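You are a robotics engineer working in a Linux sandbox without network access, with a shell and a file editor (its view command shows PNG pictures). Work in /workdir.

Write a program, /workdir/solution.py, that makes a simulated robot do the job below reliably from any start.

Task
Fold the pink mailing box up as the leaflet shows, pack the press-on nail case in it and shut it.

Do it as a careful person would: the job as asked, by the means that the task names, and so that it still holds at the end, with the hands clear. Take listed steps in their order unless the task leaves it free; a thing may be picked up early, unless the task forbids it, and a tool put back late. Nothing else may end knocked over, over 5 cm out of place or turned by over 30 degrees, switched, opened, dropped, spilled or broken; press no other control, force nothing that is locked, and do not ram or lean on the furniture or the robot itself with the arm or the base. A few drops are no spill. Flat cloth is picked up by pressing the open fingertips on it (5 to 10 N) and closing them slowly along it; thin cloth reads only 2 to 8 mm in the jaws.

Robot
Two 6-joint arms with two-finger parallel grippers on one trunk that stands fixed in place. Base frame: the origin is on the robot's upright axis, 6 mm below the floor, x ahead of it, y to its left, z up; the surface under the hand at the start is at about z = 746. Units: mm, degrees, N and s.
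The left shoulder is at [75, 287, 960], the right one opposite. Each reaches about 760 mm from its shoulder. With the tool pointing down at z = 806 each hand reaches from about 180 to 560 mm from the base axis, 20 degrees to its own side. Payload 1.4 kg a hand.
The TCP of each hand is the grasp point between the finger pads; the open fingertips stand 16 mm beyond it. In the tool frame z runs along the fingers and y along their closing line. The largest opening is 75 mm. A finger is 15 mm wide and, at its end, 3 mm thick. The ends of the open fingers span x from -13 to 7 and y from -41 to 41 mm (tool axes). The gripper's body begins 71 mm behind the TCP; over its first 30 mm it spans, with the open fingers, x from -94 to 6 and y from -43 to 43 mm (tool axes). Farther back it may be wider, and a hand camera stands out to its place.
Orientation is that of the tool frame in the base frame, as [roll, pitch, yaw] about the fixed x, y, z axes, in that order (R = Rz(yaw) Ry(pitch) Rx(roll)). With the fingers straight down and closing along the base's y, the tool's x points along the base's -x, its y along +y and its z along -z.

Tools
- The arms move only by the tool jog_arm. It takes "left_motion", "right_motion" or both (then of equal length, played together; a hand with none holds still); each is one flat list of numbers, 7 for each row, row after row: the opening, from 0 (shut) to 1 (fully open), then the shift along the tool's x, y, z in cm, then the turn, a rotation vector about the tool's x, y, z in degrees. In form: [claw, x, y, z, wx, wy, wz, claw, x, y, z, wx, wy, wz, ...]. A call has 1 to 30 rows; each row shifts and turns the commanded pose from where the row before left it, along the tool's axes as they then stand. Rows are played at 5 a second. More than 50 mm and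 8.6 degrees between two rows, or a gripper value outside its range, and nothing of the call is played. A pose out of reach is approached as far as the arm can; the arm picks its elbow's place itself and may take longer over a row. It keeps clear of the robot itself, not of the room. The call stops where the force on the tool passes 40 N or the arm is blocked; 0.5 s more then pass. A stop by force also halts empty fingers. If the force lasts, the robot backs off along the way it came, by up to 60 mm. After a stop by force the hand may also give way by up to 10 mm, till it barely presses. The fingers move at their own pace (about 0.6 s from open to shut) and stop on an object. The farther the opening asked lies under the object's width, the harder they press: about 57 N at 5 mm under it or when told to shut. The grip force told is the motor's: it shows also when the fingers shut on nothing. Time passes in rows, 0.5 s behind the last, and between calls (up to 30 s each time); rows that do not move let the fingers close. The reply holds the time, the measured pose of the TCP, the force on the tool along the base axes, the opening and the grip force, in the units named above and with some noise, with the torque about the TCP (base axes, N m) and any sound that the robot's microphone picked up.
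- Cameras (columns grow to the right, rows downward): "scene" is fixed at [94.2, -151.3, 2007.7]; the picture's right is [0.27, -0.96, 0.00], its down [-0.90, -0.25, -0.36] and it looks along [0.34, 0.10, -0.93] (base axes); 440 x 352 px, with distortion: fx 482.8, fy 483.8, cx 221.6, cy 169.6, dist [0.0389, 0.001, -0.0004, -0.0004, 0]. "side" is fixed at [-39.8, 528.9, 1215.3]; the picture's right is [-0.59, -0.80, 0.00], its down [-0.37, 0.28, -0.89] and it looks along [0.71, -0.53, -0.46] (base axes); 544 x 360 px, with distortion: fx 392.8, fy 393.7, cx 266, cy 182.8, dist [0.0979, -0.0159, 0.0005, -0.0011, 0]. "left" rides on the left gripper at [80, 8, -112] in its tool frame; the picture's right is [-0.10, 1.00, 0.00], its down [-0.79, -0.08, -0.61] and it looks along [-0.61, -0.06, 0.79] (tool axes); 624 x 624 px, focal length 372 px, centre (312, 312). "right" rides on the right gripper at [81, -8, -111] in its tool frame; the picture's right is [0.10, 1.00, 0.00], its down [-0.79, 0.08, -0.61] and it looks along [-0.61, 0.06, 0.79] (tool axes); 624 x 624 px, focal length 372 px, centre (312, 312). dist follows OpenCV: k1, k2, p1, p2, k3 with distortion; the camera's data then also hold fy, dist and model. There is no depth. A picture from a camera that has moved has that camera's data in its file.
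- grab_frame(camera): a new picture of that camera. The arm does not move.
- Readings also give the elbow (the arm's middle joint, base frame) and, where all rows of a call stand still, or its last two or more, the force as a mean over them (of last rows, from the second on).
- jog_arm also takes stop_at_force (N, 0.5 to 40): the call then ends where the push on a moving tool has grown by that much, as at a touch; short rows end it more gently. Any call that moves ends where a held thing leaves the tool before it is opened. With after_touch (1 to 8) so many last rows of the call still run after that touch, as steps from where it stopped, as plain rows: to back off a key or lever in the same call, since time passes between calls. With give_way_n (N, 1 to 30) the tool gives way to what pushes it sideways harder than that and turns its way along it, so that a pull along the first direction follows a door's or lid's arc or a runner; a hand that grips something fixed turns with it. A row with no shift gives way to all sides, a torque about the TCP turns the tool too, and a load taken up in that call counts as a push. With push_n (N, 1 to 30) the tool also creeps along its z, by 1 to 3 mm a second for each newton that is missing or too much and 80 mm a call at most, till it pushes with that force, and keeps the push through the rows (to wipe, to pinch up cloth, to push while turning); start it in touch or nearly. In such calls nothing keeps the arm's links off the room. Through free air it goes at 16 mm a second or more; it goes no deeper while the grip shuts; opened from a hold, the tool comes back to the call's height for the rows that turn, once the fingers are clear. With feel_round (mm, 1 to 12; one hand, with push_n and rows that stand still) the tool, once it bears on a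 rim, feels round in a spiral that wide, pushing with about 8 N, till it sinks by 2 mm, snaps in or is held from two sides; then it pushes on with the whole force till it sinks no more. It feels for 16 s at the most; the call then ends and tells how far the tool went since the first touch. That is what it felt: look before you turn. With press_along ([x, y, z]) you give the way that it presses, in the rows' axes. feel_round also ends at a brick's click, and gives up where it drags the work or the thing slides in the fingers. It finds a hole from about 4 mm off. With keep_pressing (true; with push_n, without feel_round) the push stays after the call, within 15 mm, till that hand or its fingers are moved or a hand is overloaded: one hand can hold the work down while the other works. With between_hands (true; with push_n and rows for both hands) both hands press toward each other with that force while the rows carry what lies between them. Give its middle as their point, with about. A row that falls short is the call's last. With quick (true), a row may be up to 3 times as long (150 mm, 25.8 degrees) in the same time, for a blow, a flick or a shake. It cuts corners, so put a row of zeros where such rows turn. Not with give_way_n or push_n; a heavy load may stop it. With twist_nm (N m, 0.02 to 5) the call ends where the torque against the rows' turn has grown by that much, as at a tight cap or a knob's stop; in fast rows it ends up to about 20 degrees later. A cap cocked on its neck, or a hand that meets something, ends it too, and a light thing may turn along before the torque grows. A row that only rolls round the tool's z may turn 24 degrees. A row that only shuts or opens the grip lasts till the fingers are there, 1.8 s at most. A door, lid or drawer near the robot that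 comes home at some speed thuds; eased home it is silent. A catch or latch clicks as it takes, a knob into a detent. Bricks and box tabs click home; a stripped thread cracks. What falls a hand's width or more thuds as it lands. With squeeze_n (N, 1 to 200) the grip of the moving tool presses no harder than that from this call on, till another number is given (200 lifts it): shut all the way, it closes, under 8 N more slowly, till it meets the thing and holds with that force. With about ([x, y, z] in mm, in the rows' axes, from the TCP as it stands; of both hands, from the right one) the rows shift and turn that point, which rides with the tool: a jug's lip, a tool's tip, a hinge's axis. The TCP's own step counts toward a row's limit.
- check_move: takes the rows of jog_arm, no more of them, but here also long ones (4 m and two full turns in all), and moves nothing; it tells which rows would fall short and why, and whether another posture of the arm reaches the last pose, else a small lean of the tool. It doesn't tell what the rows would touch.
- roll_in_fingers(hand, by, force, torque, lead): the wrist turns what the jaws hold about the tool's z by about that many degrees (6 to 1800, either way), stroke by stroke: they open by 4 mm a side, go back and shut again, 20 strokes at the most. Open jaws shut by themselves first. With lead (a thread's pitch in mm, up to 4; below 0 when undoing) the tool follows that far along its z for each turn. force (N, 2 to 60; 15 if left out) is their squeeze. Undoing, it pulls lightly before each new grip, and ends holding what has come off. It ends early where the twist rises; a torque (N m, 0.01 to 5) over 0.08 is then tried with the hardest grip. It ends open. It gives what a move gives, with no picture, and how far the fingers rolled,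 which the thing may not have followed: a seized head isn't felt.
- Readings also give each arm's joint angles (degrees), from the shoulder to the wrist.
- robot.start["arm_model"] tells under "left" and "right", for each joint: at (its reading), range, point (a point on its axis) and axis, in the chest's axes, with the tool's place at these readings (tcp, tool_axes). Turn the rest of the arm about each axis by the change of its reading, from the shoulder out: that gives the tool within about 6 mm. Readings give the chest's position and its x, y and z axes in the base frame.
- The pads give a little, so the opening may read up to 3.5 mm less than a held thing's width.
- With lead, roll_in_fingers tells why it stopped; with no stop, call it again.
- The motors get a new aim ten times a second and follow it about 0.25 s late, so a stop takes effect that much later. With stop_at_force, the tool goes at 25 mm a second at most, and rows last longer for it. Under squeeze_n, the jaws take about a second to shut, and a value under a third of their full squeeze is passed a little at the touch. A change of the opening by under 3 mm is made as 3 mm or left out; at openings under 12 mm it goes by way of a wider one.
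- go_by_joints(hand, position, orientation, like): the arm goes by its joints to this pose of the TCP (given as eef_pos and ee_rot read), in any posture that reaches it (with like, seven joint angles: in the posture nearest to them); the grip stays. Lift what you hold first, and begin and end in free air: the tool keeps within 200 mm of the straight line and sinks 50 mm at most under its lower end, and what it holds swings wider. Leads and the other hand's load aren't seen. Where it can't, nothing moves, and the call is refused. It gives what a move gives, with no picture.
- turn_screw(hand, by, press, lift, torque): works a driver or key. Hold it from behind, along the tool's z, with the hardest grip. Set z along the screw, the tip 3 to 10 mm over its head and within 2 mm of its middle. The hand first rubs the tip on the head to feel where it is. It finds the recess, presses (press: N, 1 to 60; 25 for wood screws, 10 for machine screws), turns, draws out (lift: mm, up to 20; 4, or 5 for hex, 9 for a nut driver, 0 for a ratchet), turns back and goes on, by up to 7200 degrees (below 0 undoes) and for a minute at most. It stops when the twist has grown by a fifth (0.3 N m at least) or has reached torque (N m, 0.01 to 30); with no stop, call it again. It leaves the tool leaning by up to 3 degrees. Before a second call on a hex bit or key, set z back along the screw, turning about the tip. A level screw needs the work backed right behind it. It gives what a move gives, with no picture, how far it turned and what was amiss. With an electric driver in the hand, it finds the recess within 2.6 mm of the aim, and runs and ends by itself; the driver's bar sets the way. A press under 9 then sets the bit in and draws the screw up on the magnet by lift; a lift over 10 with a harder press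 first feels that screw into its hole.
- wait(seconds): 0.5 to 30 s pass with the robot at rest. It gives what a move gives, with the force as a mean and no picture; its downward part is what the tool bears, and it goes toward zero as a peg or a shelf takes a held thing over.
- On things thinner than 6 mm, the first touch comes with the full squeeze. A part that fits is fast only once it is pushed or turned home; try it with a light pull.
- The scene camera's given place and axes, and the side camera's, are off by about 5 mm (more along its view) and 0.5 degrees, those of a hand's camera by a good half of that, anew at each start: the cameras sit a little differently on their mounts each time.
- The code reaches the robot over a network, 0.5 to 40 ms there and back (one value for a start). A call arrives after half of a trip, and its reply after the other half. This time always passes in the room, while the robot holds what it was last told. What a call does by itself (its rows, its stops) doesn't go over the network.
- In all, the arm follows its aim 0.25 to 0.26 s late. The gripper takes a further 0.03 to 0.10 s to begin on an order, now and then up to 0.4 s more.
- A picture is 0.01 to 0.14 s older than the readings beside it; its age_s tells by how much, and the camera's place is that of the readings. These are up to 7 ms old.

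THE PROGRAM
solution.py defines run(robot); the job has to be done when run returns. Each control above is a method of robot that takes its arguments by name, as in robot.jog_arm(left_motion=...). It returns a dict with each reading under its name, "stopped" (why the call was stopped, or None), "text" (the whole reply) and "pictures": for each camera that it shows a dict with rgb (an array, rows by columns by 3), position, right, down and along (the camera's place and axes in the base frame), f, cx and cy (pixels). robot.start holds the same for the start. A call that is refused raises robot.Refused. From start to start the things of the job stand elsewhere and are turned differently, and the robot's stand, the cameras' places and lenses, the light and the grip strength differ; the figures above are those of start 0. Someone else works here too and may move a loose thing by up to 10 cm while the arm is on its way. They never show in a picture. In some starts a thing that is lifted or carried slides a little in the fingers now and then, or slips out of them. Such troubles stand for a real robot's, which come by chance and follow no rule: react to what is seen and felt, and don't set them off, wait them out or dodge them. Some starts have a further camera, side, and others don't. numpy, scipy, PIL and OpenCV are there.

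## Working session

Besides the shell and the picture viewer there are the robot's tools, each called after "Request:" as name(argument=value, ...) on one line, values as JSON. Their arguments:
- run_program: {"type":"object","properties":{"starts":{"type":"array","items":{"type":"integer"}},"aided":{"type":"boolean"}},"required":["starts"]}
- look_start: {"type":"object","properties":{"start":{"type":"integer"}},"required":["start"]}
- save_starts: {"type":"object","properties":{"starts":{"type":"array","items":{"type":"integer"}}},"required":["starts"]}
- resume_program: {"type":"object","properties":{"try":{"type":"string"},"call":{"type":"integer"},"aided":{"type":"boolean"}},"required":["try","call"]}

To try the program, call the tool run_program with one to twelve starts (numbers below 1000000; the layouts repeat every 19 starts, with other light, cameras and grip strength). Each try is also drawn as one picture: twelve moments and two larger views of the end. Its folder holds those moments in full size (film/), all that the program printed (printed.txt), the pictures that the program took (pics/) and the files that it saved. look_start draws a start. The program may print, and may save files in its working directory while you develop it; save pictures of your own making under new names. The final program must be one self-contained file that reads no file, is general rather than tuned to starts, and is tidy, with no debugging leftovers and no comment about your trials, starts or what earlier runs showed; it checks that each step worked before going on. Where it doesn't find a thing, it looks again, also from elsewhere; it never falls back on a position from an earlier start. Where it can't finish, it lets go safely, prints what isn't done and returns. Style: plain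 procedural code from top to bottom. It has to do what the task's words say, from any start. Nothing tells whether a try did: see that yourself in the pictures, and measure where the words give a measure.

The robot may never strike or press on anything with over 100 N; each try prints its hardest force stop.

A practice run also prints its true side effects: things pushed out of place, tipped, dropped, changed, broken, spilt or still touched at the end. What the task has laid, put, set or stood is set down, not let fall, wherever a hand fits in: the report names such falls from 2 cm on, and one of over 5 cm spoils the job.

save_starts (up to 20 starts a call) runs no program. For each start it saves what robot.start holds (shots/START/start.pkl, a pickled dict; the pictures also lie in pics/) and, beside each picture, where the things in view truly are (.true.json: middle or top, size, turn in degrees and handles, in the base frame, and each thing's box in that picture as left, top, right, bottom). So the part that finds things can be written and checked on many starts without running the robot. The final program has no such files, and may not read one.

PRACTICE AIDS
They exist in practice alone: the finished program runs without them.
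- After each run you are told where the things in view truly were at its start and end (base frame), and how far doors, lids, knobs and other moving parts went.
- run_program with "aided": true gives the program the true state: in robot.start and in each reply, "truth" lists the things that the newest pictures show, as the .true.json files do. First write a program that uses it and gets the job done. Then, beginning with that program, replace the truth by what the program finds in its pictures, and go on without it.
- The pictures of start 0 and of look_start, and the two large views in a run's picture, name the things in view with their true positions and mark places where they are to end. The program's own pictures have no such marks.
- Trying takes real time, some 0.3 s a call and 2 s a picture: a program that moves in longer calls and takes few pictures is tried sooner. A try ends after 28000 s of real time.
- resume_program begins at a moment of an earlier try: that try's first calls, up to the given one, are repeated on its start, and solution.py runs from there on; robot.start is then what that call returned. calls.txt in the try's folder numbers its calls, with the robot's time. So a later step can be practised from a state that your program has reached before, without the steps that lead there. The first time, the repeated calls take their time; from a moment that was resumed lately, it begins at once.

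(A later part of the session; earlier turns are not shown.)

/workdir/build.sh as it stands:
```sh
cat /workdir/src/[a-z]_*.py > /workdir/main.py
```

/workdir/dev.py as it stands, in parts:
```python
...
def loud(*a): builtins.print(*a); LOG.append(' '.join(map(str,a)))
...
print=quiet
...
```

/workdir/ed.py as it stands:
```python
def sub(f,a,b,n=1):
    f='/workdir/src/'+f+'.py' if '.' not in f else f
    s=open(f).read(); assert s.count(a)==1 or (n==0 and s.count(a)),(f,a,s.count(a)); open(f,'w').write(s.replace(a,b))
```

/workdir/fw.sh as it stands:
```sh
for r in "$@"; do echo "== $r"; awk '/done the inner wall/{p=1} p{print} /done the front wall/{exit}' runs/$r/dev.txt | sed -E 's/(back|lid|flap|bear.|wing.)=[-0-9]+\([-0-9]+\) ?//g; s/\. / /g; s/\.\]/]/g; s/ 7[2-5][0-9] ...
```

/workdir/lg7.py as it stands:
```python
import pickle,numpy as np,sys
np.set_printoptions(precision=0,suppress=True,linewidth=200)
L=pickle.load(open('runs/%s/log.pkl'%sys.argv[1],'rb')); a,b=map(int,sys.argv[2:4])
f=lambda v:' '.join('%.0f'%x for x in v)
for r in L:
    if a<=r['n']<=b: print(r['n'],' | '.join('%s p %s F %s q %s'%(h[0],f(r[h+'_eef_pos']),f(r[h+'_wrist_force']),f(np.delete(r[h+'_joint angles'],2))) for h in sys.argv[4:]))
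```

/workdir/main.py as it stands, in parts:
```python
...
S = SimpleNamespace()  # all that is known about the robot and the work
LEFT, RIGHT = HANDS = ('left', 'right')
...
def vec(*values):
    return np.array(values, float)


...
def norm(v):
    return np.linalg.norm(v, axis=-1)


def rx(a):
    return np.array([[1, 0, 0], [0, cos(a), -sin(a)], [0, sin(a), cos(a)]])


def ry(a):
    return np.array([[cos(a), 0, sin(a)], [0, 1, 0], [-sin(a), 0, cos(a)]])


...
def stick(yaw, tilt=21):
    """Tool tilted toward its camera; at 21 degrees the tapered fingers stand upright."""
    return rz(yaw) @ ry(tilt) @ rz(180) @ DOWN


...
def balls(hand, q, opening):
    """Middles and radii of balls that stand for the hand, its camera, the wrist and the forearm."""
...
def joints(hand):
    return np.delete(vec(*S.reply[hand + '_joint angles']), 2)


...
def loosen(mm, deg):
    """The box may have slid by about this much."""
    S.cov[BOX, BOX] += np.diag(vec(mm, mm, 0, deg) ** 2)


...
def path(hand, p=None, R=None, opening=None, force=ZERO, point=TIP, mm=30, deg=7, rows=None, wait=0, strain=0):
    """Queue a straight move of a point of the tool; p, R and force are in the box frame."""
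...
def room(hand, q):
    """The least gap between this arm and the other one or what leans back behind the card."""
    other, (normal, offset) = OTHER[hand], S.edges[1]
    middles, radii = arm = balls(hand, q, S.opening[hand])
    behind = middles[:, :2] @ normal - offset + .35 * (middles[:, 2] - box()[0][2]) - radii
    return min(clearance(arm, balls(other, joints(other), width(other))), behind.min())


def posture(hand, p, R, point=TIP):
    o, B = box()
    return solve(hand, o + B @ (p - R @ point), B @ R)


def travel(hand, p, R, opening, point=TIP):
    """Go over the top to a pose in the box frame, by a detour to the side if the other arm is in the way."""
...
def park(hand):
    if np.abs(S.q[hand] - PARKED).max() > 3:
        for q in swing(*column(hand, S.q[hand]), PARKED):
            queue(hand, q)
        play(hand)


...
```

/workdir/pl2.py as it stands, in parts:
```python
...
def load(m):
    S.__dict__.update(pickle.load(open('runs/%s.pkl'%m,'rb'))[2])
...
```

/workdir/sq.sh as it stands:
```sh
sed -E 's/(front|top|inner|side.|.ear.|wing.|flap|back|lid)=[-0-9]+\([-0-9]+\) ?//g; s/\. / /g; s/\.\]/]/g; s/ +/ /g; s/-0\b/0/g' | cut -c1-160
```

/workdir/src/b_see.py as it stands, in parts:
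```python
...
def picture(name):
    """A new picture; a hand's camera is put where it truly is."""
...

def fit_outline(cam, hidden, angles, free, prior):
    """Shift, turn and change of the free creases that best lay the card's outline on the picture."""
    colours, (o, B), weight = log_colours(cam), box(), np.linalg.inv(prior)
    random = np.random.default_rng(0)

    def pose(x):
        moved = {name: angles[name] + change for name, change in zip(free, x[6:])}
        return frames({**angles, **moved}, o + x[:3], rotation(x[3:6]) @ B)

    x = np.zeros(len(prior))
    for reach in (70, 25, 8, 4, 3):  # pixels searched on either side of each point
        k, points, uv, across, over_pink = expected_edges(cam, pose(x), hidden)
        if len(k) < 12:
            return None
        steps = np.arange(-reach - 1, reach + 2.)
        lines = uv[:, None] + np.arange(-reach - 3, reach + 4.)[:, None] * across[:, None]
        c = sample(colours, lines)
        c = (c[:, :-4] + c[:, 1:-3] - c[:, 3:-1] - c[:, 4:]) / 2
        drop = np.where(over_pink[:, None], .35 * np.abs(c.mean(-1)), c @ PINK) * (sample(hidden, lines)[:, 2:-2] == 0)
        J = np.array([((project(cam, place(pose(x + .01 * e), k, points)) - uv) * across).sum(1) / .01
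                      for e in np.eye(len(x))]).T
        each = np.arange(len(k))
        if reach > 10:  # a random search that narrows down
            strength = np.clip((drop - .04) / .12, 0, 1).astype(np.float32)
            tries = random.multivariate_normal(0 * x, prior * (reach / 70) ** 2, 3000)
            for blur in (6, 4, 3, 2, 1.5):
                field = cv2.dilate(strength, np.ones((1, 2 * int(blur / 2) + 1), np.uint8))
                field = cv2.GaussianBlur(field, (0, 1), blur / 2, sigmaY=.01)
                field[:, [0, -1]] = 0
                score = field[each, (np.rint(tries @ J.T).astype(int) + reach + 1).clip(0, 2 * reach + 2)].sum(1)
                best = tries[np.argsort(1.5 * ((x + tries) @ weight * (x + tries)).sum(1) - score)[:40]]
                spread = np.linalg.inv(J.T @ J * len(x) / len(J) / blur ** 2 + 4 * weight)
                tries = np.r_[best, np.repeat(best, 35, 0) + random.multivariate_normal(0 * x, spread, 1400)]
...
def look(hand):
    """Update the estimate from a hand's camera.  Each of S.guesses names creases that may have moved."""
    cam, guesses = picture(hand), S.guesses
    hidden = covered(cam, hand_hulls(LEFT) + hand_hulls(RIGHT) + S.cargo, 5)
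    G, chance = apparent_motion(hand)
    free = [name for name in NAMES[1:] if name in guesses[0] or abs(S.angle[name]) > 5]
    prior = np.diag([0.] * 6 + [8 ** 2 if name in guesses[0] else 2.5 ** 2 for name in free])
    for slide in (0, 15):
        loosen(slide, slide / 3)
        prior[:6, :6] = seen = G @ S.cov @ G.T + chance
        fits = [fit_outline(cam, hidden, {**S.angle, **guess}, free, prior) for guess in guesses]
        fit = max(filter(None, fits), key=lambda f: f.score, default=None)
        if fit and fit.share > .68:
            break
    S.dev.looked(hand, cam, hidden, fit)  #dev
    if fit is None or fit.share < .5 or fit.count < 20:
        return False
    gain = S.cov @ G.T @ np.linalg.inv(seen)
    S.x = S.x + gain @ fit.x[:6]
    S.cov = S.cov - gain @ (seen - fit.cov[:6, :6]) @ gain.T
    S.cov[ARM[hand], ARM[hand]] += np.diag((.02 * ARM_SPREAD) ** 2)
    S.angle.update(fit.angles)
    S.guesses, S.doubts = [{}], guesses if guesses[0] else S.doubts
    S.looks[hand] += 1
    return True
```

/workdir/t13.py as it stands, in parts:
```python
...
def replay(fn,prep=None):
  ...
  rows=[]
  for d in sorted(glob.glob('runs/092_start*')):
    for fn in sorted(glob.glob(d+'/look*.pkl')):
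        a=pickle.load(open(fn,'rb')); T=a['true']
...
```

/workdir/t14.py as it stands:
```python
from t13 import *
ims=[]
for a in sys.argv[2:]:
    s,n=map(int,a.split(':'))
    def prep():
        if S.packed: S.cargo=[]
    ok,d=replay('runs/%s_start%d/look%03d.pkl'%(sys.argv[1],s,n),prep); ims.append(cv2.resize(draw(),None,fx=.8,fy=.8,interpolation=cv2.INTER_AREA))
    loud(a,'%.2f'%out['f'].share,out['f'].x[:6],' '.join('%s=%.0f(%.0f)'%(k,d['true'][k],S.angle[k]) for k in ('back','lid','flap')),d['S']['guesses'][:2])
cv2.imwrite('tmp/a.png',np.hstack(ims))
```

```bash
cd /workdir && python3 - <<'E'
from ed import sub
sub('b_see','''def fit_outline(cam, hidden, angles, free, prior):
    """Shift, turn and change of the free creases that best lay the card's outline on the picture."""''','''def fit_outline(cam, hidden, angles, free, prior, x, unsure):
    """Shift, turn and change of the free creases that best lay the card's edges on the picture.

    The search starts at x and ranges widely over the entries that are marked as unsure.
    """''')
sub('b_see',"""    x = np.zeros(len(prior))
    for reach in""","""    for reach in""")
sub('b_see',"prior * (reach / 70) ** 2, 3000)","prior * (reach / 70) ** 2, 3000) * unsure")
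sub('b_see',"""    prior = np.diag([0.] * 6 + [8 ** 2 if name in guesses[0] else 2.5 ** 2 for name in free])
    for slide in (0, 15):
        loosen(slide, slide / 3)
        prior[:6, :6] = seen = G @ S.cov @ G.T + chance
        fits = [fit_outline(cam, hidden, {**S.angle, **guess}, free, prior) for guess in guesses]
        fit = max(filter(None, fits), key=lambda f: f.score, default=None)
        if fit and fit.share > .68:
""","""    guessed = np.array([False] * 6 + [name in guesses[0] for name in free])
    prior = np.diag(np.where(guessed, 8, 2.5) ** 2)

    def best_fit(*start):
        fits = [fit_outline(cam, hidden, {**S.angle, **guess}, free, prior, *start) for guess in guesses]
        return max(filter(None, fits), key=lambda fit: fit.score, default=None)

    for slide in (0, 15):
        loosen(slide, slide / 3)
        prior[:6, :6] = seen = G @ S.cov @ G.T + chance
        fit = best_fit(np.zeros(len(prior)), 1)
        if fit and guessed.any():
            fit = best_fit(fit.x * ~guessed, guessed)
        if fit and fit.share > .68:
""")
E
sh build.sh; time python3 t13.py more; python3 - <<'E'
import pickle,numpy as np
R=pickle.load(open('/workdir/tmp/R.pkl','rb')); np.set_printoptions(suppress=True,precision=1,linewidth=200)
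print(R[abs(R[:,6])>12][:,[0,1,4,6,7]].round().astype(int).tolist())
E
```

```text
155
[[  0.73   0.82   0.89   0.93   0.95   0.97   0.99]
 [ 86.    98.4  162.5  195.   276.   359.3  382.  ]
 [ -2.38  -0.36   0.03   0.33   0.98   3.2    9.21]
 [ -8.26  -1.69  -0.11   1.34   2.27   3.95   5.46]
 [-27.72  -6.96  -0.39   1.92   6.35  20.54  35.16]]
[[ 16.  484.    0.9  97.    3.    2.1   1.9  79.2]
 [ 16.  516.    0.8 298.    7.6   2.   14.2  43.8]
 [ 16.  715.    0.9 334.    7.3  -1.7  17.1  40.8]
 [ 18.  503.    0.8 274.    9.2   2.1  21.9  39.3]
 [ 18.  529.    0.8 142.    5.4  -0.1 -18.5  51.3]
 [  3.  486.    1.  322.    6.6  -1.4  -1.7  89.7]
 [  4.  514.    0.9 302.    7.6  -0.7  -2.1  90.1]
 [  5.  485.    0.8 223.    3.6  -0.5 -27.6 126.1]
 [  5.  500.    0.9 305.    5.5   1.4  -1.   89. ]]
[[16, 460, 1, 16, 79], [16, 469, 3, 30, 82], [16, 496, 0, 18, 79], [16, 502, 1, 17, 79], [16, 516, 8, 14, 44], [16, 556, 0, 19, 79], [16, 559, 0, 21, 77], [16, 562, 0, 21, 77], [16, 568, -1, 23, 74], [16, 634, 0, 15, 83], [16, 683, 0, 17, 81], [16, 689, 0, 17, 82], [16, 704, -1, 30, 68], [16, 715, 7, 17, 41], [18, 477, 1, 25, 68], [18, 480, 1, 14, 81], [18, 492, 2, 35, 63], [18, 503, 9, 22, 39], [18, 529, 5, -18, 51], [2, 477, 2, 19, 83], [4, 475, 1, 18, 75], [5, 482, 2, -28, 125], [5, 485, 4, -28, 126], [7, 509, 0, 20, 95]]
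real	2m25.786s
user	4m44.595s
sys	0m1.318s
```

```bash
cd /workdir && sed -i "s/        if S.packed: S.cargo=\[\]/        if S.packed: S.cargo=[]\n        g=S.guesses[0]\n        if g.get('flap')==95: t=g['back']+g['lid']; S.guesses=lid_guesses((t,80),(t,98),(t,116),(t-12,50))/" t14.py; python3 t14.py 092 16:559 2:477 4:514 | cut -c1-110
```

```text
16:559 0.94 [-0.2  1.6 -0.1  0.   0.1  0.2] back=91(90) lid=74(75) flap=77(97) [{'back': np.float64(87.0), 'li
2:477 0.93 [-0.2  2.2  0.7  0.2  0.1  0.8] back=85(88) lid=75(73) flap=83(102) [{'back': np.float64(87.0), 'li
4:514 0.91 [ 3.5 -3.  -0.7 -0.1 -0.3 -0.4] back=86(86) lid=87(95) flap=90(88) [{'back': np.float64(34.0), 'lid
```

View /workdir/tmp/a.png

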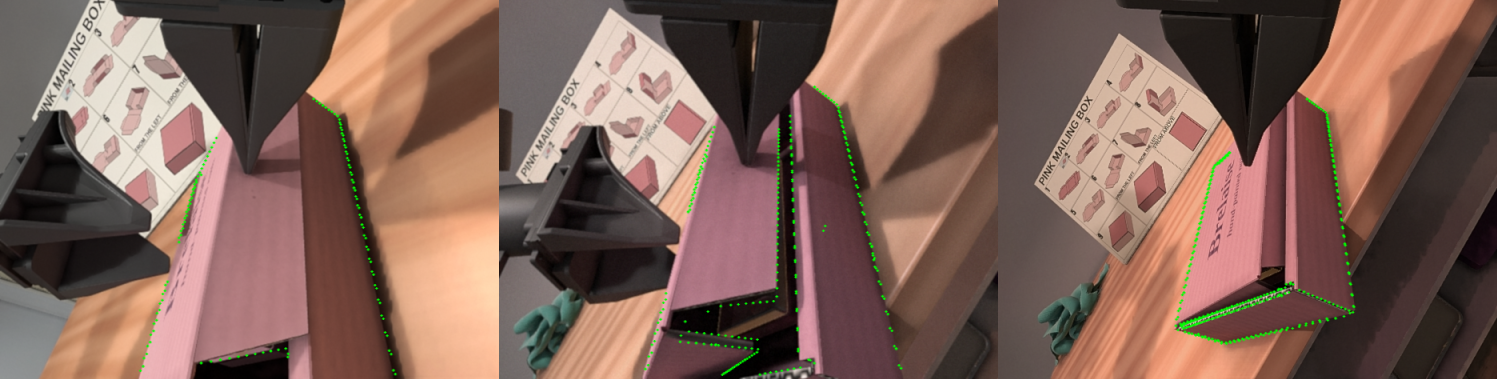

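```bash
cd /workdir && cat > t15.py <<'E'
from t13 import *
rows=[]
for d in sorted(glob.glob('runs/092_start*'))[::2]:
    for fn in sorted(glob.glob(d+'/look*.pkl')):
        a=pickle.load(open(fn,'rb')); T=a['true']; g=a['S']['guesses']
        if T['back']+T['lid']<135 and len(g)>1:
            ok,_=replay(fn); f=out['f']
            rows.append((int(d.split('start')[1]),int(fn[-7:-4]),f.share,max((S.angle[n]-T[n] for n in g[0] if n not in('top','inner') or len(g[0])==1),key=abs),*f.x[[0,1,2,5]]))
R=np.array(rows); pickle.dump(R,open('tmp/R%s.pkl'%sys.argv[1],'wb')); np.set_printoptions(precision=2)
loud(len(R),np.percentile(R[:,2:4],[0,5,25,50,75,95,100],axis=0).T); loud(R[(R[:,2]<.62)|(abs(R[:,3])>5)][:,:4].round(1).tolist())
E
python3 t15.py new; cat tmp/src_092/*.py > main.py; python3 t15.py old; sh build.sh; python3 -c "
import pickle,numpy as np
a,b=[pickle.load(open('tmp/R%s.pkl'%n,'rb')) for n in ('new','old')]; print(np.percentile((a-b)[:,4:],[0,5,50,95,100],axis=0).round(2))"
```

```text
135 [[  0.52   0.83   0.92   0.95   0.98   1.     1.  ]
 [-38.23  -4.43  -0.9    0.04   1.04   2.66   7.41]]
[[15.0, 484.0, 0.7, -30.2], [18.0, 395.0, 0.9, -16.1], [18.0, 509.0, 0.5, -38.2], [18.0, 538.0, 0.8, 7.4], [18.0, 540.0, 0.8, -10.2], [3.0, 180.0, 0.9, 5.8], [3.0, 301.0, 1.0, -12.1], [5.0, 320.0, 1.0, -9.7]]
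135 [[  0.39   0.82   0.91   0.95   0.97   0.99   1.  ]
 [-30.04  -4.23  -0.64   0.35   1.35   3.59  45.44]]
[[15.0, 279.0, 0.9, 10.9], [15.0, 390.0, 0.9, -16.0], [15.0, 484.0, 0.7, -30.0], [18.0, 292.0, 1.0, -6.6], [18.0, 342.0, 1.0, -15.7], [18.0, 509.0, 0.4, 45.1], [18.0, 538.0, 0.4, 45.4], [18.0, 540.0, 0.8, -13.0], [3.0, 180.0, 0.9, 7.6], [3.0, 301.0, 1.0, -10.5], [3.0, 353.0, 0.9, 5.4], [5.0, 320.0, 1.0, -9.0]]
[[-1.1  -0.97 -0.73 -1.45]
 [-0.2  -0.35 -0.28 -0.07]
 [ 0.01  0.   -0.   -0.  ]
 [ 0.69  0.34  0.18  0.04]
 [ 9.77  7.46  0.53  0.2 ]]
```

```bash
cd /workdir && for s in 2 4 5 15; do echo == $s; grep -E "^  side|stop |unreach|low sc" runs/092_start$s/dev.txt | sed -E 's/stopped in//; s/the force on.*//; s/\. / /g; s/ +/ /g' | cut -c1-170; done; n=$(grep -m1 "stop " runs/092_start2/dev.txt | awk '{print $2}'); python3 lg7.py 092_start2 $((n-14)) $n left
```

```text
== 2
 sideR l fan0 est 0 true 0 
 sideR l fan0 est 19 true 17 [-3.1 -4.8] 0/52 0/52 0/52 L11 0/47 0/47 20/46 45/39
 sideR l fan0 est 27 true 26 [-0.2 -4.8] L2 18/40 18/40 33/40 60/38
 sideR l fan0 est 36 true 34 [-0.6 -4.6] L2 26/38 27/38 42/37 70/36
 sideR l fan0 est 45 true 44 38/68 62/57 91/41
 sideL l fan10 est 0 true 0 
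 sideL l fan10 est 2 true 1 [ 0.5 -2.7] 0/52 0/52 0/52 0/52 0/52 0/52 0/52 L-3 0/48 0/45 1/25
 sideL l fan10 est 20 true 17 [ 2.7 -3.5] 0/51 0/51 0/51 0/51 0/51 0/51 0/51 L-1 0/43 0/43 17/41 45/39
 sideL l fan10 est 28 true 28 [ 1.1 -3.2] L-3 17/40 17/40 33/39 61/38
 sideL l fan10 est 31 true 31 [ 2.3 -2.9] L-2 22/38 22/38 38/38 66/37
 stop 131 row 4 (left hand): 
 sideL l fan10 est 33 true 31 [ 2.2 -4 ] L-4
 stop 142 row 4 (left hand): 
 sideL l fan10 est 33 true 31 [ 0.3 -3.3] L-3
 sideL l fan10 est 51 true 50 [ 0.4 -3.3] L-2 36/35 62/18 98/3
 sideL l fan10 est 79 true 78 59/54 97/34 106/33 119/29 125/27 133/24 138/20 138/14
 sideR l fan-10 est 47 true 47 
 sideR l fan-10 est 80 true 80 64/57 98/39 114/35 126/31 133/27 137/24 140/19 140/14
== 4
 sideL l fan0 est 0 true 0 
 sideL l fan0 est 18 true 18 [-3.1 -4.7] 0/52 0/52 0/52 L19 1/45 1/45 19/43 46/39
 sideL l fan0 est 29 true 29 [-1.8 -4.9] L1 18/43 18/40 34/39 62/38
 sideL l fan0 est 33 true 32 [-2 -4.8] L-1 30/40 32/36 70/24
 sideL l fan0 est 52 true 51 [-3.8 -4.3] L-1 55/28 77/12 102/3
 sideL l fan10 est 51 true 50 
 sideL l fan10 est 76 true 76 52/60 82/44 106/32 113/30 124/26 130/23 136/19 136/16
 sideL l fan10 est 81 true 81 77/59 98/51 113/47 114/46 126/40 126/40 136/34 140/26 138/20
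 sideR l fan-10 est 0 true 0 
 sideR l fan-10 est 5 true 6 [-4.6 -6.6] 0/52 0/52 0/52 L19 0/43 0/43 19/40 5/9
 stop 127 row 2 (left hand): 
 sideR l fan-10 est 22 true 22 [-4.7 -6.5] 6/51 6/51 6/51 L19 8/42 8/42 26/41 53/39
 stop 142 row 2 (left hand): 
 sideR l fan-10 est 31 true 31 [-4.1 -6.5] L0 22/41 22/41 37/39 66/37
 sideR l fan-10 est 51 true 51 [-5.8 -5.8] L-3 45/33 78/10 101/3
 sideR l fan-10 est 77 true 78 76/47 100/34 112/31 116/30 126/26 133/23 137/20 138/15
 unreachable 216 l -2
 unreachable 217 l -4
 unreachable 218 l -6
 unreachable 219 l -4
 unreachable 220 l -5
 stop 225 row 10 (left hand): the held thing left the tool; the commanded pose is now the measured one
== 5
 sideL l fan10 est 0 true 0 
 sideL l fan10 est 21 true 17 [ 0.3 -2.3] 0/52 L15 0/44 0/44 17/43 44/38
 stop 99 row 4 (left hand): 
 sideL l fan10 est 20 true 18 [ 2.6 -3.1] L0 17/41 17/40
 sideL l fan10 est 32 true 29 [ 1.8 -3 ] L-0 18/40 18/40 34/39 62/38
 sideL l fan10 est 45 true 43 [ 0.6 -3 ] L-0 32/37 51/26 88/10
 sideL l fan10 est 77 true 76 54/56 90/35 102/32 110/31 122/27 127/24 134/21 136/14
 sideL l fan10 est 83 true 82 88/52 107/49 109/48 117/45 128/39 128/39 138/32 142/25 141/20
 sideR l fan-10 est 0 true 0 
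 sideR l fan-10 est 18 true 18 [-4.6 -6.8] 0/52 0/52 0/52 L19 1/43 1/43 20/40 46/38
 sideR l fan-10 est 28 true 28 [-5.8 -6.3] L-1 19/43 19/43 35/40 62/38
 sideR l fan-10 est 36 true 36 [-5 -5.8] L-0 30/42 31/36 47/36 76/34
 sideR l fan-10 est 76 true 76 66/50 97/34 111/29 116/28 127/24 127/23 136/19 137/14
 sideR l fan-10 est 86 true 83 89/54 120/49 116/48 122/44 127/41 127/41 139/32 143/27 143/21
 stop 290 row 6 (row 6: the arm would meet the other arm; short by 8.0 mm and 0.0 degrees)
 stop 294 row 1 (row 1: the arm would meet the other arm; short by 17.0 mm and 0.0 degrees)
== 15
 sideL l fan0 est 0 true 0 
 sideL l fan0 est 7 true 10 [-6.3 -7 ] 0/52 0/52 0/52 L23 1/47 1/47 22/46 10/15
 sideL l fan0 est 23 true 24 [-4 -6.6] 10/51 10/51 10/51 10/51 L24 8/40 8/40 29/40 56/39
 sideL l fan0 est 32 true 33 [-4.7 -6.9] L-2 25/42 25/41 41/38 68/36
 sideL l fan0 est 41 true 39 [-3.7 -6.9] L0 35/37 35/35 52/34 80/32
 sideL l fan10 est 52 true 50 
 sideL l fan10 est 77 true 76 51/59 84/40 104/32 115/28 122/27 128/24 137/19 137/16
 sideR l fan-10 est 0 true 0 
 sideR l fan-10 est 19 true 18 [-5.5 -6.1] 0/52 0/52 0/51 L20 1/45 1/45 21/44 46/39
 sideR l fan-10 est 32 true 28 [-5.6 -6.4] L-1 18/42 19/40 34/40 62/38
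 sideR l fan-10 est 37 true 35 [-5 -6.1] L-1 30/40 30/39 46/36 74/34
 sideR l fan-10 est 77 true 77 36/70 60/59 94/39 114/29 125/26 132/22 138/18 138/15
 sideR l fan-10 est 86 true 87 90/55 124/50 119/49 124/45 133/39 133/39 142/32 148/25 153/19
 low score 6 (0)
 stop 254 row 12 (right hand): the held thing left the tool; the commanded pose is now the measured one
 stop 272 row 7 (row 7: the arm would meet the other arm; short by 10.0 mm and 0.0 degrees)
117 l p 312 54 783 F 5 -1 4 q 31 60 74 73 50 -47
118 l p 316 60 814 F 2 -2 -1 q 42 27 109 36 80 -30
120 l p 290 54 757 F -1 -0 24 q 46 33 116 23 81 -27
121 l p 294 56 756 F -1 -2 21 q 46 33 117 22 82 -28
122 l p 295 56 757 F -2 0 22 q 46 33 116 22 82 -28
123 l p 303 56 764 F -3 -1 24 q 39 40 104 38 69 -34
124 l p 320 58 771 F -3 0 24 q 30 61 73 71 51 -48
125 l p 311 55 783 F 4 -0 4 q 30 60 74 73 49 -47
126 l p 315 61 813 F 1 -1 0 q 42 27 110 35 80 -30
128 l p 291 52 756 F -2 0 25 q 46 34 115 23 82 -26
129 l p 300 54 758 F -1 0 4 q 46 33 115 22 84 -28
130 l p 301 54 758 F 0 -0 2 q 46 33 115 22 84 -28
131 l p 301 54 758 F 0 -1 2 q 46 33 115 22 84 -28
```

```bash
cd /workdir && python3 lg7.py 092_start4 118 125 left;  python3 lg7.py 092_start5 93 97 left; python3 lg7.py 092_start2 138 140 left; grep -E "done the (first|left|right) side|   to " runs/092_start[245]/dev.txt | sh sq.sh | cut -c10-110; python3 - <<'E'
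import pickle,numpy as np,glob
for d in sorted(glob.glob('runs/092_start*')):
    L=pickle.load(open(d+'/log.pkl','rb'))
    F=[(round(np.linalg.norm(r[h+'_wrist_force'])),r['n'],h[0]) for r in L for h in ('left','right')]
    print(d[-7:],sorted(F)[::-1][:8])
E
```

```text
118 l p 518 101 751 F -1 1 23 q 24 64 58 50 81 -50
119 l p 518 101 751 F -1 1 23 q 24 65 56 52 81 -50
120 l p 518 101 750 F -5 -0 22 q 24 66 54 54 81 -50
121 l p 517 99 752 F 1 -0 21 q 25 64 58 51 81 -50
122 l p 517 99 752 F -1 2 20 q 25 64 58 51 81 -50
123 l p 506 96 758 F 4 -0 20 q 29 50 87 23 93 -47
124 l p 490 91 762 F -2 0 26 q 38 45 111 -15 115 -49
125 l p 502 92 780 F -1 0 2 q 38 44 111 -17 118 -50
94 l p 295 15 767 F 0 1 23 q 52 37 106 29 86 -25
95 l p 298 17 766 F -0 0 23 q 51 37 107 28 86 -26
96 l p 297 18 765 F -0 0 24 q 51 37 107 28 86 -26
97 l p 302 15 771 F -0 -2 3 q 50 38 102 33 83 -28
139 l p 291 55 756 F -1 -1 22 q 46 33 116 23 82 -27
140 l p 298 56 758 F -1 -0 5 q 46 33 116 22 82 -28
start2/dev.txt: done the first side #58 [470 252 740 53] est [-1 13 1 1] 
start2/dev.txt: to [414 86 15] #65 [412 78 740 13] est [3 8 1 1] 
start2/dev.txt: done the left side #168 [405 76 740 13] est [0 5 1 1] 
start2/dev.txt: done the right side #182 [405 76 740 13] est [1 8 1 1] 
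start2/dev.txt: to [418 52 15] #285 [416 48 740 15] est [-1 5 2 0] 
start2/dev.txt: to [418 52 15] #340 [417 45 740 14] est [0 6 2 1] 
start2/dev.txt: to [418 52 15] #392 [419 48 740 15] est [-2 6 2 0] 
start4/dev.txt: done the first side #69 [437 189 736 89] est [-5 5 -1 1] 
start4/dev.txt: to [414 82 15] #76 [418 76 736 16] est [-1 5 -1 1] 
start4/dev.txt: done the left side #103 [415 75 736 16] est [-3 6 -1 1] 
start4/dev.txt: done the right side #168 [411 72 736 15] est [-2 8 -1 1] 
start4/dev.txt: to [414 94 15] #209 [413 86 736 14] est [-3 7 1 1] 
start4/dev.txt: to [414 82 15] #253 [414 76 736 14] est [-2 5 1 1] 
start4/dev.txt: to [414 48 15] #300 [419 45 736 14] est [-4 4 1 1] 
start5/dev.txt: done the first side #75 [498 -28 748 17] est [ 9 4 -4 1] 
start5/dev.txt: to [410 50 15] #82 [405 46 748 15] est [ 6 5 -4 0] 
start5/dev.txt: done the left side #146 [400 44 748 15] est [ 5 3 -4 1] 
start5/dev.txt: done the right side #200 [395 43 748 14] est [ 9 8 -4 1] 
start5/dev.txt: to [410 0 15] #308 [404 -4 748 14] est [ 6 3 -2 1] 
start5/dev.txt: to [410 0 15] #356 [403 -5 748 14] est [ 8 4 -1 1] 
start5/dev.txt: to [410 0 15] #406 [406 -1 748 14] est [ 5 5 -1 1] 
start15 [(30, 269, 'l'), (27, 371, 'l'), (27, 370, 'l'), (27, 317, 'l'), (27, 316, 'l'), (26, 402, 'l'), (26, 372, 'l'), (26, 345, 'l')]
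start16 [(29, 242, 'l'), (28, 268, 'l'), (28, 167, 'l'), (26, 358, 'l'), (26, 342, 'l'), (26, 308, 'l'), (26, 286, 'l'), (26, 281, 'l')]
start18 [(28, 250, 'l'), (27, 364, 'l'), (26, 413, 'l'), (26, 406, 'l'), (26, 398, 'l'), (26, 319, 'l'), (26, 294, 'l'), (26, 247, 'l')]
_start2 [(30, 272, 'l'), (30, 270, 'l'), (29, 268, 'l'), (28, 271, 'l'), (27, 415, 'l'), (27, 308, 'l'), (27, 307, 'l'), (27, 300, 'l')]
_start3 [(30, 223, 'l'), (28, 262, 'l'), (28, 155, 'l'), (27, 327, 'l'), (27, 326, 'l'), (27, 322, 'l'), (27, 276, 'l'), (27, 261, 'l')]
_start4 [(31, 287, 'l'), (31, 284, 'l'), (29, 286, 'l'), (28, 380, 'l'), (28, 285, 'l'), (27, 381, 'l'), (26, 379, 'l'), (26, 283, 'l')]
_start5 [(28, 287, 'l'), (28, 204, 'r'), (27, 394, 'l'), (27, 393, 'l'), (27, 337, 'l'), (27, 331, 'l'), (27, 256, 'r'), (26, 323, 'l')]
_start7 [(29, 296, 'l'), (29, 269, 'l'), (28, 366, 'l'), (28, 289, 'l'), (27, 394, 'l'), (27, 367, 'l'), (27, 365, 'l'), (27, 312, 'l')]
```

```bash
cd /workdir && python3 - <<'E'
import pickle,numpy as np,glob
for d,ns in (('2',(128,129,140)),('5',(96,97)),('4',(125,))):
    L=pickle.load(open('runs/092_start%s/log.pkl'%d,'rb'))
    for r in L:
        if r['n'] in ns: print(d,r['n'],r['time_s'],r['left_gripper_width'],r['left_gripper_force'],r['left_torque'],r['text'][:330].replace('\n',' ') if r['stopped'] and r['n']==129 else '')
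E
sed -n '129,131p' runs/092_start2/calls.txt | cut -c1-700
```

```text
2 128 244.6 45.4 0.0 [0.26, -0.62, -0.03] 
2 129 246.5 28.9 4.2 [0.01, -0.17, -0.04] time_s: 246.5 left_eef_pos: [300.3, 54.1, 757.8] left_ee_rot: [-178.6, 11.1, 105.8] left_wrist_force: [-0.8, 0.4, 4.0] left_mean force: [-1.46, -0.93, 26.71] left_torque: [0.01, -0.17, -0.04] left_gripper_width: 28.9 left_gripper_force: 4.2 left_joint angles: [46.0, 33.4, 0.0, 115.2, 22.2, 83.6, -27.8] left_elbow: [174.9, 181.0,
2 140 269.6 33.2 5.0 [0.02, -0.19, -0.07] 
5 96 207.4 40.2 10.6 [0.23, -0.49, -0.07] 
5 97 208.6 38.1 4.0 [0.08, -0.1, 0.02] 
4 125 238.8 56.1 0.1 [0.06, -0.05, 0.02] 
129 246.5 s jog_arm
130 247.2 s go_by_joints
131 248.0 s go_by_joints
```

```bash
cd /workdir && cat > t16.py <<'E'
from dev import *
import glob
for d in sorted(glob.glob('runs/092_start*')):
    n,T,s=pickle.load(open(d+'/pinched.pkl','rb')); S.__dict__.update(s)
    L=pickle.load(open(d+'/log.pkl','rb')); S.reply=[r for r in L if r['n']<=n][-1]
    R=rx(-12) @ ry(4) @ stick(-120, 0); q0=S.q[LEFT]
    main.play=lambda *a:None
    travel(LEFT,vec(62,-61,80),R,18); a=[round(room(LEFT,q)) for q,_ in S.queue]
    S.queue=[]; S.q[LEFT]=q0; path(LEFT,vec(40,60,110),R); path(LEFT,vec(62,-61,80)); path(LEFT,vec(62,-61,45)); b=[round(room(LEFT,q)) for q,_ in S.queue]
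    loud(d[-7:],q0.round(),S.q[LEFT].round(),a,b,[r['n'] for r in L if any('out of reach' in k for k in r)],n)
E
python3 t16.py
```

```text
start15 [ 18.  29. 101.  29.  66. -54.] [ 26.  52.  71.  51.  78. 100.] [35, 41, 75, 111, 107, 110, 113, 117, 120, 120, 117, 112, 109, 106, 104, 103, 103, 92, 80, 68, 58, 51, 45, 41, 42, 46, 53, 62, 73, 84, 55, 18, 30, 24] [36, 39, 44, 51, 59, 67, 71, 71, 69, 67, 67, 68, 70, 69, 58, 49, 42, 35, 28, 22, 18, 19, -1, -6, 0, 14, 30, 15, 13] [270] 260
start16 [ 17.  33.  96.  32.  62. -56.] [26. 58. 62. 55. 74. 99.] [45, 50, 86, 80, 79, 82, 78, 73, 68, 64, 61, 58, 56, 55, 55, 56, 58, 60, 63, 67, 67, 60, 56, 55, 56, 57, 55, 54, 53, 54, 66, 30, 42, 25] [49, 52, 57, 64, 71, 72, 71, 72, 74, 75, 77, 77, 76, 68, 57, 47, 39, 34, 30, 27, 27, 30, 12, 7, 12, 25, 30, 20, 21] [] 233
start18 [ 19.  31. 102.  24.  66. -55.] [26. 54. 70. 46. 78. 99.] [14, 26, 59, 93, 88, 90, 94, 98, 99, 99, 96, 92, 88, 85, 84, 83, 84, 79, 67, 54, 42, 32, 24, 21, 22, 27, 36, 46, 59, 71, 36, 1, 12, 24] [10, 14, 19, 27, 36, 42, 47, 46, 44, 44, 44, 46, 49, 53, 47, 38, 29, 21, 15, 9, 6, 7, -15, -18, -5, 15, 26, 10, 0] [] 238
_start2 [ 13.  31. 101.  32.  60. -56.] [22. 53. 71. 52. 74. 99.] [35, 44, 76, 109, 106, 110, 114, 116, 116, 114, 109, 106, 103, 102, 101, 101, 97, 85, 75, 66, 58, 51, 48, 49, 52, 59, 68, 79, 91, 90, 56, 24, 32, 31] [36, 41, 47, 56, 61, 65, 63, 62, 62, 62, 64, 67, 63, 52, 43, 34, 28, 24, 23, 22, 25, 31, 20, 20, 28, 40, 37, 21, 16] [] 256
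_start3 [ 19.  33.  99.  31.  67. -56.] [27. 56. 67. 54. 79. 99.] [30, 39, 73, 81, 94, 105, 108, 112, 115, 115, 113, 108, 104, 101, 99, 98, 98, 93, 81, 69, 57, 48, 41, 37, 37, 40, 47, 56, 67, 79, 47, 10, 20, 26] [29, 32, 37, 44, 52, 60, 64, 65, 62, 61, 61, 62, 64, 67, 57, 48, 40, 32, 24, 18, 14, 14, -6, -11, -2, 15, 31, 12, 5] [224] 214
_start4 [ 15.  32.  99.  29.  66. -58.] [24. 54. 71. 49. 79. 97.] [27, 34, 68, 103, 99, 101, 105, 109, 111, 111, 106, 102, 98, 95, 94, 93, 93, 79, 66, 55, 45, 36, 30, 27, 29, 34, 43, 54, 66, 79, 45, 13, 25, 24] [30, 34, 40, 47, 55, 59, 62, 61, 59, 59, 59, 61, 63, 53, 42, 32, 25, 19, 12, 7, 5, 8, -7, -5, 8, 25, 30, 14, 12] [] 272
_start5 [ 20.  29. 101.  31.  66. -54.] [ 27.  54.  68.  53.  78. 100.] [27, 38, 69, 103, 98, 99, 101, 105, 109, 108, 108, 103, 99, 96, 93, 92, 91, 92, 84, 71, 58, 48, 40, 35, 33, 35, 41, 49, 60, 71, 41, 2, 13, 21] [21, 23, 27, 33, 41, 51, 57, 61, 58, 57, 56, 57, 59, 61, 64, 57, 48, 40, 31, 24, 19, 17, -9, -19, -14, 4, 24, 11, 0] [288, 292] 278
_start7 [ 17.  36.  94.  31.  66. -52.] [ 25.  59.  61.  55.  78. 103.] [55, 58, 95, 131, 130, 134, 138, 141, 141, 137, 133, 129, 127, 124, 121, 113, 100, 87, 76, 67, 60, 56, 54, 56, 61, 68, 77, 88, 99, 111, 77, 42, 43, 31] [62, 67, 70, 73, 70, 68, 68, 70, 72, 75, 78, 76, 63, 51, 40, 32, 26, 21, 19, 20, 24, 30, 19, 20, 29, 33, 34, 28, 31] [] 260
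```

```bash
cd /workdir && cat > t16.py <<'E'
from dev import *
import glob
for d in ['runs/092_start%d'%i for i in (18,5,3)]:
    n,T,s=pickle.load(open(d+'/pinched.pkl','rb')); S.__dict__.update(s)
    L=pickle.load(open(d+'/log.pkl','rb')); S.reply=[r for r in L if r['n']<=n][-1]
    S.opening[LEFT]=18
    for R in (rx(-12) @ ry(4) @ stick(-120, 0),rx(-17) @ ry(4) @ stick(-120, 0),rx(-12) @ ry(4) @ stick(-110, 0),rx(-12) @ ry(4) @ stick(-130, 0)):
      o=[]
      for p in ((62,-61,95),(62,-25,95)):
        ps=np.linspace(p,(62,-61,46),6)
        o.append([round(room(LEFT,posture(LEFT,x,R)[0])) for x in ps])
      a,b=balls(LEFT,posture(LEFT,vec(62,-61,85),R)[0],18),balls(RIGHT,joints(RIGHT),9)
      D=norm(a[0][:, None] - b[0]) - a[1][:, None] - b[1]
      loud(d[-7:],o,np.unravel_index(D.argmin(),D.shape)[0],np.unravel_index(D.argmin(),D.shape)[1],'%.0f'%posture(LEFT,vec(62,-61,46),R)[1])
E
python3 t16.py
```

```text
start18 [[14, 20, 28, 21, 14, 8], [9, 12, 17, 22, 13, 8]] 6 14 19
start18 [[17, 23, 22, 18, 11, 5], [0, 2, 6, 10, 12, 5]] 2 15 20
start18 [[8, 15, 23, 23, 15, 8], [20, 22, 27, 21, 13, 8]] 6 14 8
start18 [[20, 22, 22, 22, 16, 11], [-7, -3, 3, 8, 13, 11]] 2 15 26
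_start5 [[15, 21, 23, 20, 15, 8], [-1, 2, 6, 8, 12, 8]] 6 14 18
_start5 [[14, 12, 12, 9, 7, 6], [-5, -5, -2, -1, 1, 6]] 2 15 19
_start5 [[8, 15, 22, 22, 13, 5], [15, 18, 20, 22, 13, 5]] 6 14 7
_start5 [[9, 8, 8, 7, 5, 4], [-16, -14, -9, -6, -2, 4]] 2 15 25
_start3 [[22, 28, 31, 23, 17, 11], [11, 14, 15, 19, 18, 11]] 6 14 19
_start3 [[25, 25, 23, 20, 15, 12], [6, 8, 8, 9, 13, 12]] 2 15 20
_start3 [[16, 22, 29, 21, 14, 8], [27, 29, 30, 23, 14, 8]] 6 14 9
_start3 [[19, 19, 18, 15, 14, 15], [-5, -2, 0, 3, 8, 15]] 2 15 24
```

```bash
cd /workdir && cat > t16.py <<'E'
from dev import *
import glob
main.play=lambda *a:None
for d in ['runs/092_start%d'%i for i in (18,5,3,16)]:
  for w in ((100,-61,75),(95,-45,75)):
    n,T,s=pickle.load(open(d+'/pinched.pkl','rb')); S.__dict__.update(s)
    L=pickle.load(open(d+'/log.pkl','rb')); S.reply=[r for r in L if r['n']<=n][-1]
    R=rx(-12) @ ry(4) @ stick(-120, 0); o=[]
    def rep():
        o.append(min(round(room(LEFT,q)) for q,_ in S.queue)); S.queue=[]
    travel(LEFT,vec(*w),R,18); rep(); path(LEFT,vec(62,-61,60)); rep(); path(LEFT,vec(62,-61,46)); rep(); path(LEFT,vec(*w)); rep(); park(LEFT); rep()
    loud(d[-7:],w,o,'%.0f'%posture(LEFT,vec(*w),R)[1])
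E
python3 t16.py
```

```text
start18 (100, -61, 75) [14, 19, 1, 31, 42] 12
start18 (95, -45, 75) [14, 19, 1, 29, 37] 19
_start5 (100, -61, 75) [27, 19, 1, 29, 40] 12
_start5 (95, -45, 75) [27, 19, 1, 21, 36] 19
_start3 (100, -61, 75) [30, 20, 5, 34, 49] 11
_start3 (95, -45, 75) [30, 20, 5, 33, 42] 17
start16 (100, -61, 75) [17, 24, 21, 43, 63] 6
start16 (95, -45, 75) [18, 24, 21, 41, 57] 12
```

```bash
cd /workdir && grep -E "^  .ear" runs/092_start*/dev.txt | cut -c10-80 | sed 's/.dev.txt://' | awk '{k=$1; $1=""; a[k]=a[k] " |" $0} END{for(k in a) print k a[k]}' | sed 's/ est / /g; s/ true /:/g'; grep -B3 -A3 "Trouble with the back" runs/092_start7/dev.txt | cut -c1-200
```

```text
start15 | bearL 93:92 max 172 side 90 w 9 | bearR 92:91 max 172 side 90 w 7 | fearL 95:92 max 172 side 91 w 12 | fearR 96:95 max 172 side 88 w 12
start16 | bearL 94:93 max 172 side 90 w 8 | bearR 93:92 max 172 side 90 w 6 | fearL 94:92 max 172 side 91 w 8 | fearR 94:93 max 172 side 87 w 12
start2 | bearL 93:92 max 172 side 90 w 8 | bearR 93:92 max 172 side 90 w 7 | fearL 94:92 max 172 side 90 w 7 | fearR 94:93 max 172 side 87 w 12
start18 | bearL 93:93 max 172 side 88 w 7 | bearR 93:92 max 172 side 90 w 6 | fearL 94:91 max 172 side 89 w 7 | fearR 91:93 max 172 side 88 w 9
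start3 | bearL 94:94 max 172 side 90 w 9 | bearR 92:92 max 172 side 91 w 7 | fearL 94:92 max 172 side 89 w 7 | fearR 94:93 max 172 side 88 w 10
start4 | bearL 93:92 max 172 side 90 w 9 | bearR 92:92 max 172 side 89 w 7 | fearL 93:92 max 172 side 91 w 12 | fearR 96:93 max 172 side 89 w 12
start5 | bearL 95:93 max 172 side 91 w 8 | bearR 93:92 max 172 side 89 w 6 | fearL 93:92 max 172 side 92 w 8 | fearR 93:93 max 172 side 88 w 14
start7 | bearL 12:12 max 12 side 92 w 0 | bearR 94:91 max 172 side 90 w 7 | bearL 94:93 max 172 side 91 w 5 | fearL 94:92 max 172 side 90 w 7 | fearR 95:93 max 172 side 89 w 10
  bearL est 12 true 12  max 12 side 92 w 0
  look 170 l 0.57 104 [ 1.3 -0.8 -1.6  0.4 -0.   0. ]
  bearR est 94 true 91  max 172 side 90 w 7
Trouble with the back ears: it does not look done
  trouble #175 [417.  46. 734.  12.] est [-5. -3.  1. -0.] sideL=82(81) fearL=-4(0) bearL=11(11) sideR=76(81) fearR=-8(0) bearR=91(94)
  low score 6 (-3)
  bearL est 94 true 93  max 172 side 91 w 5
```

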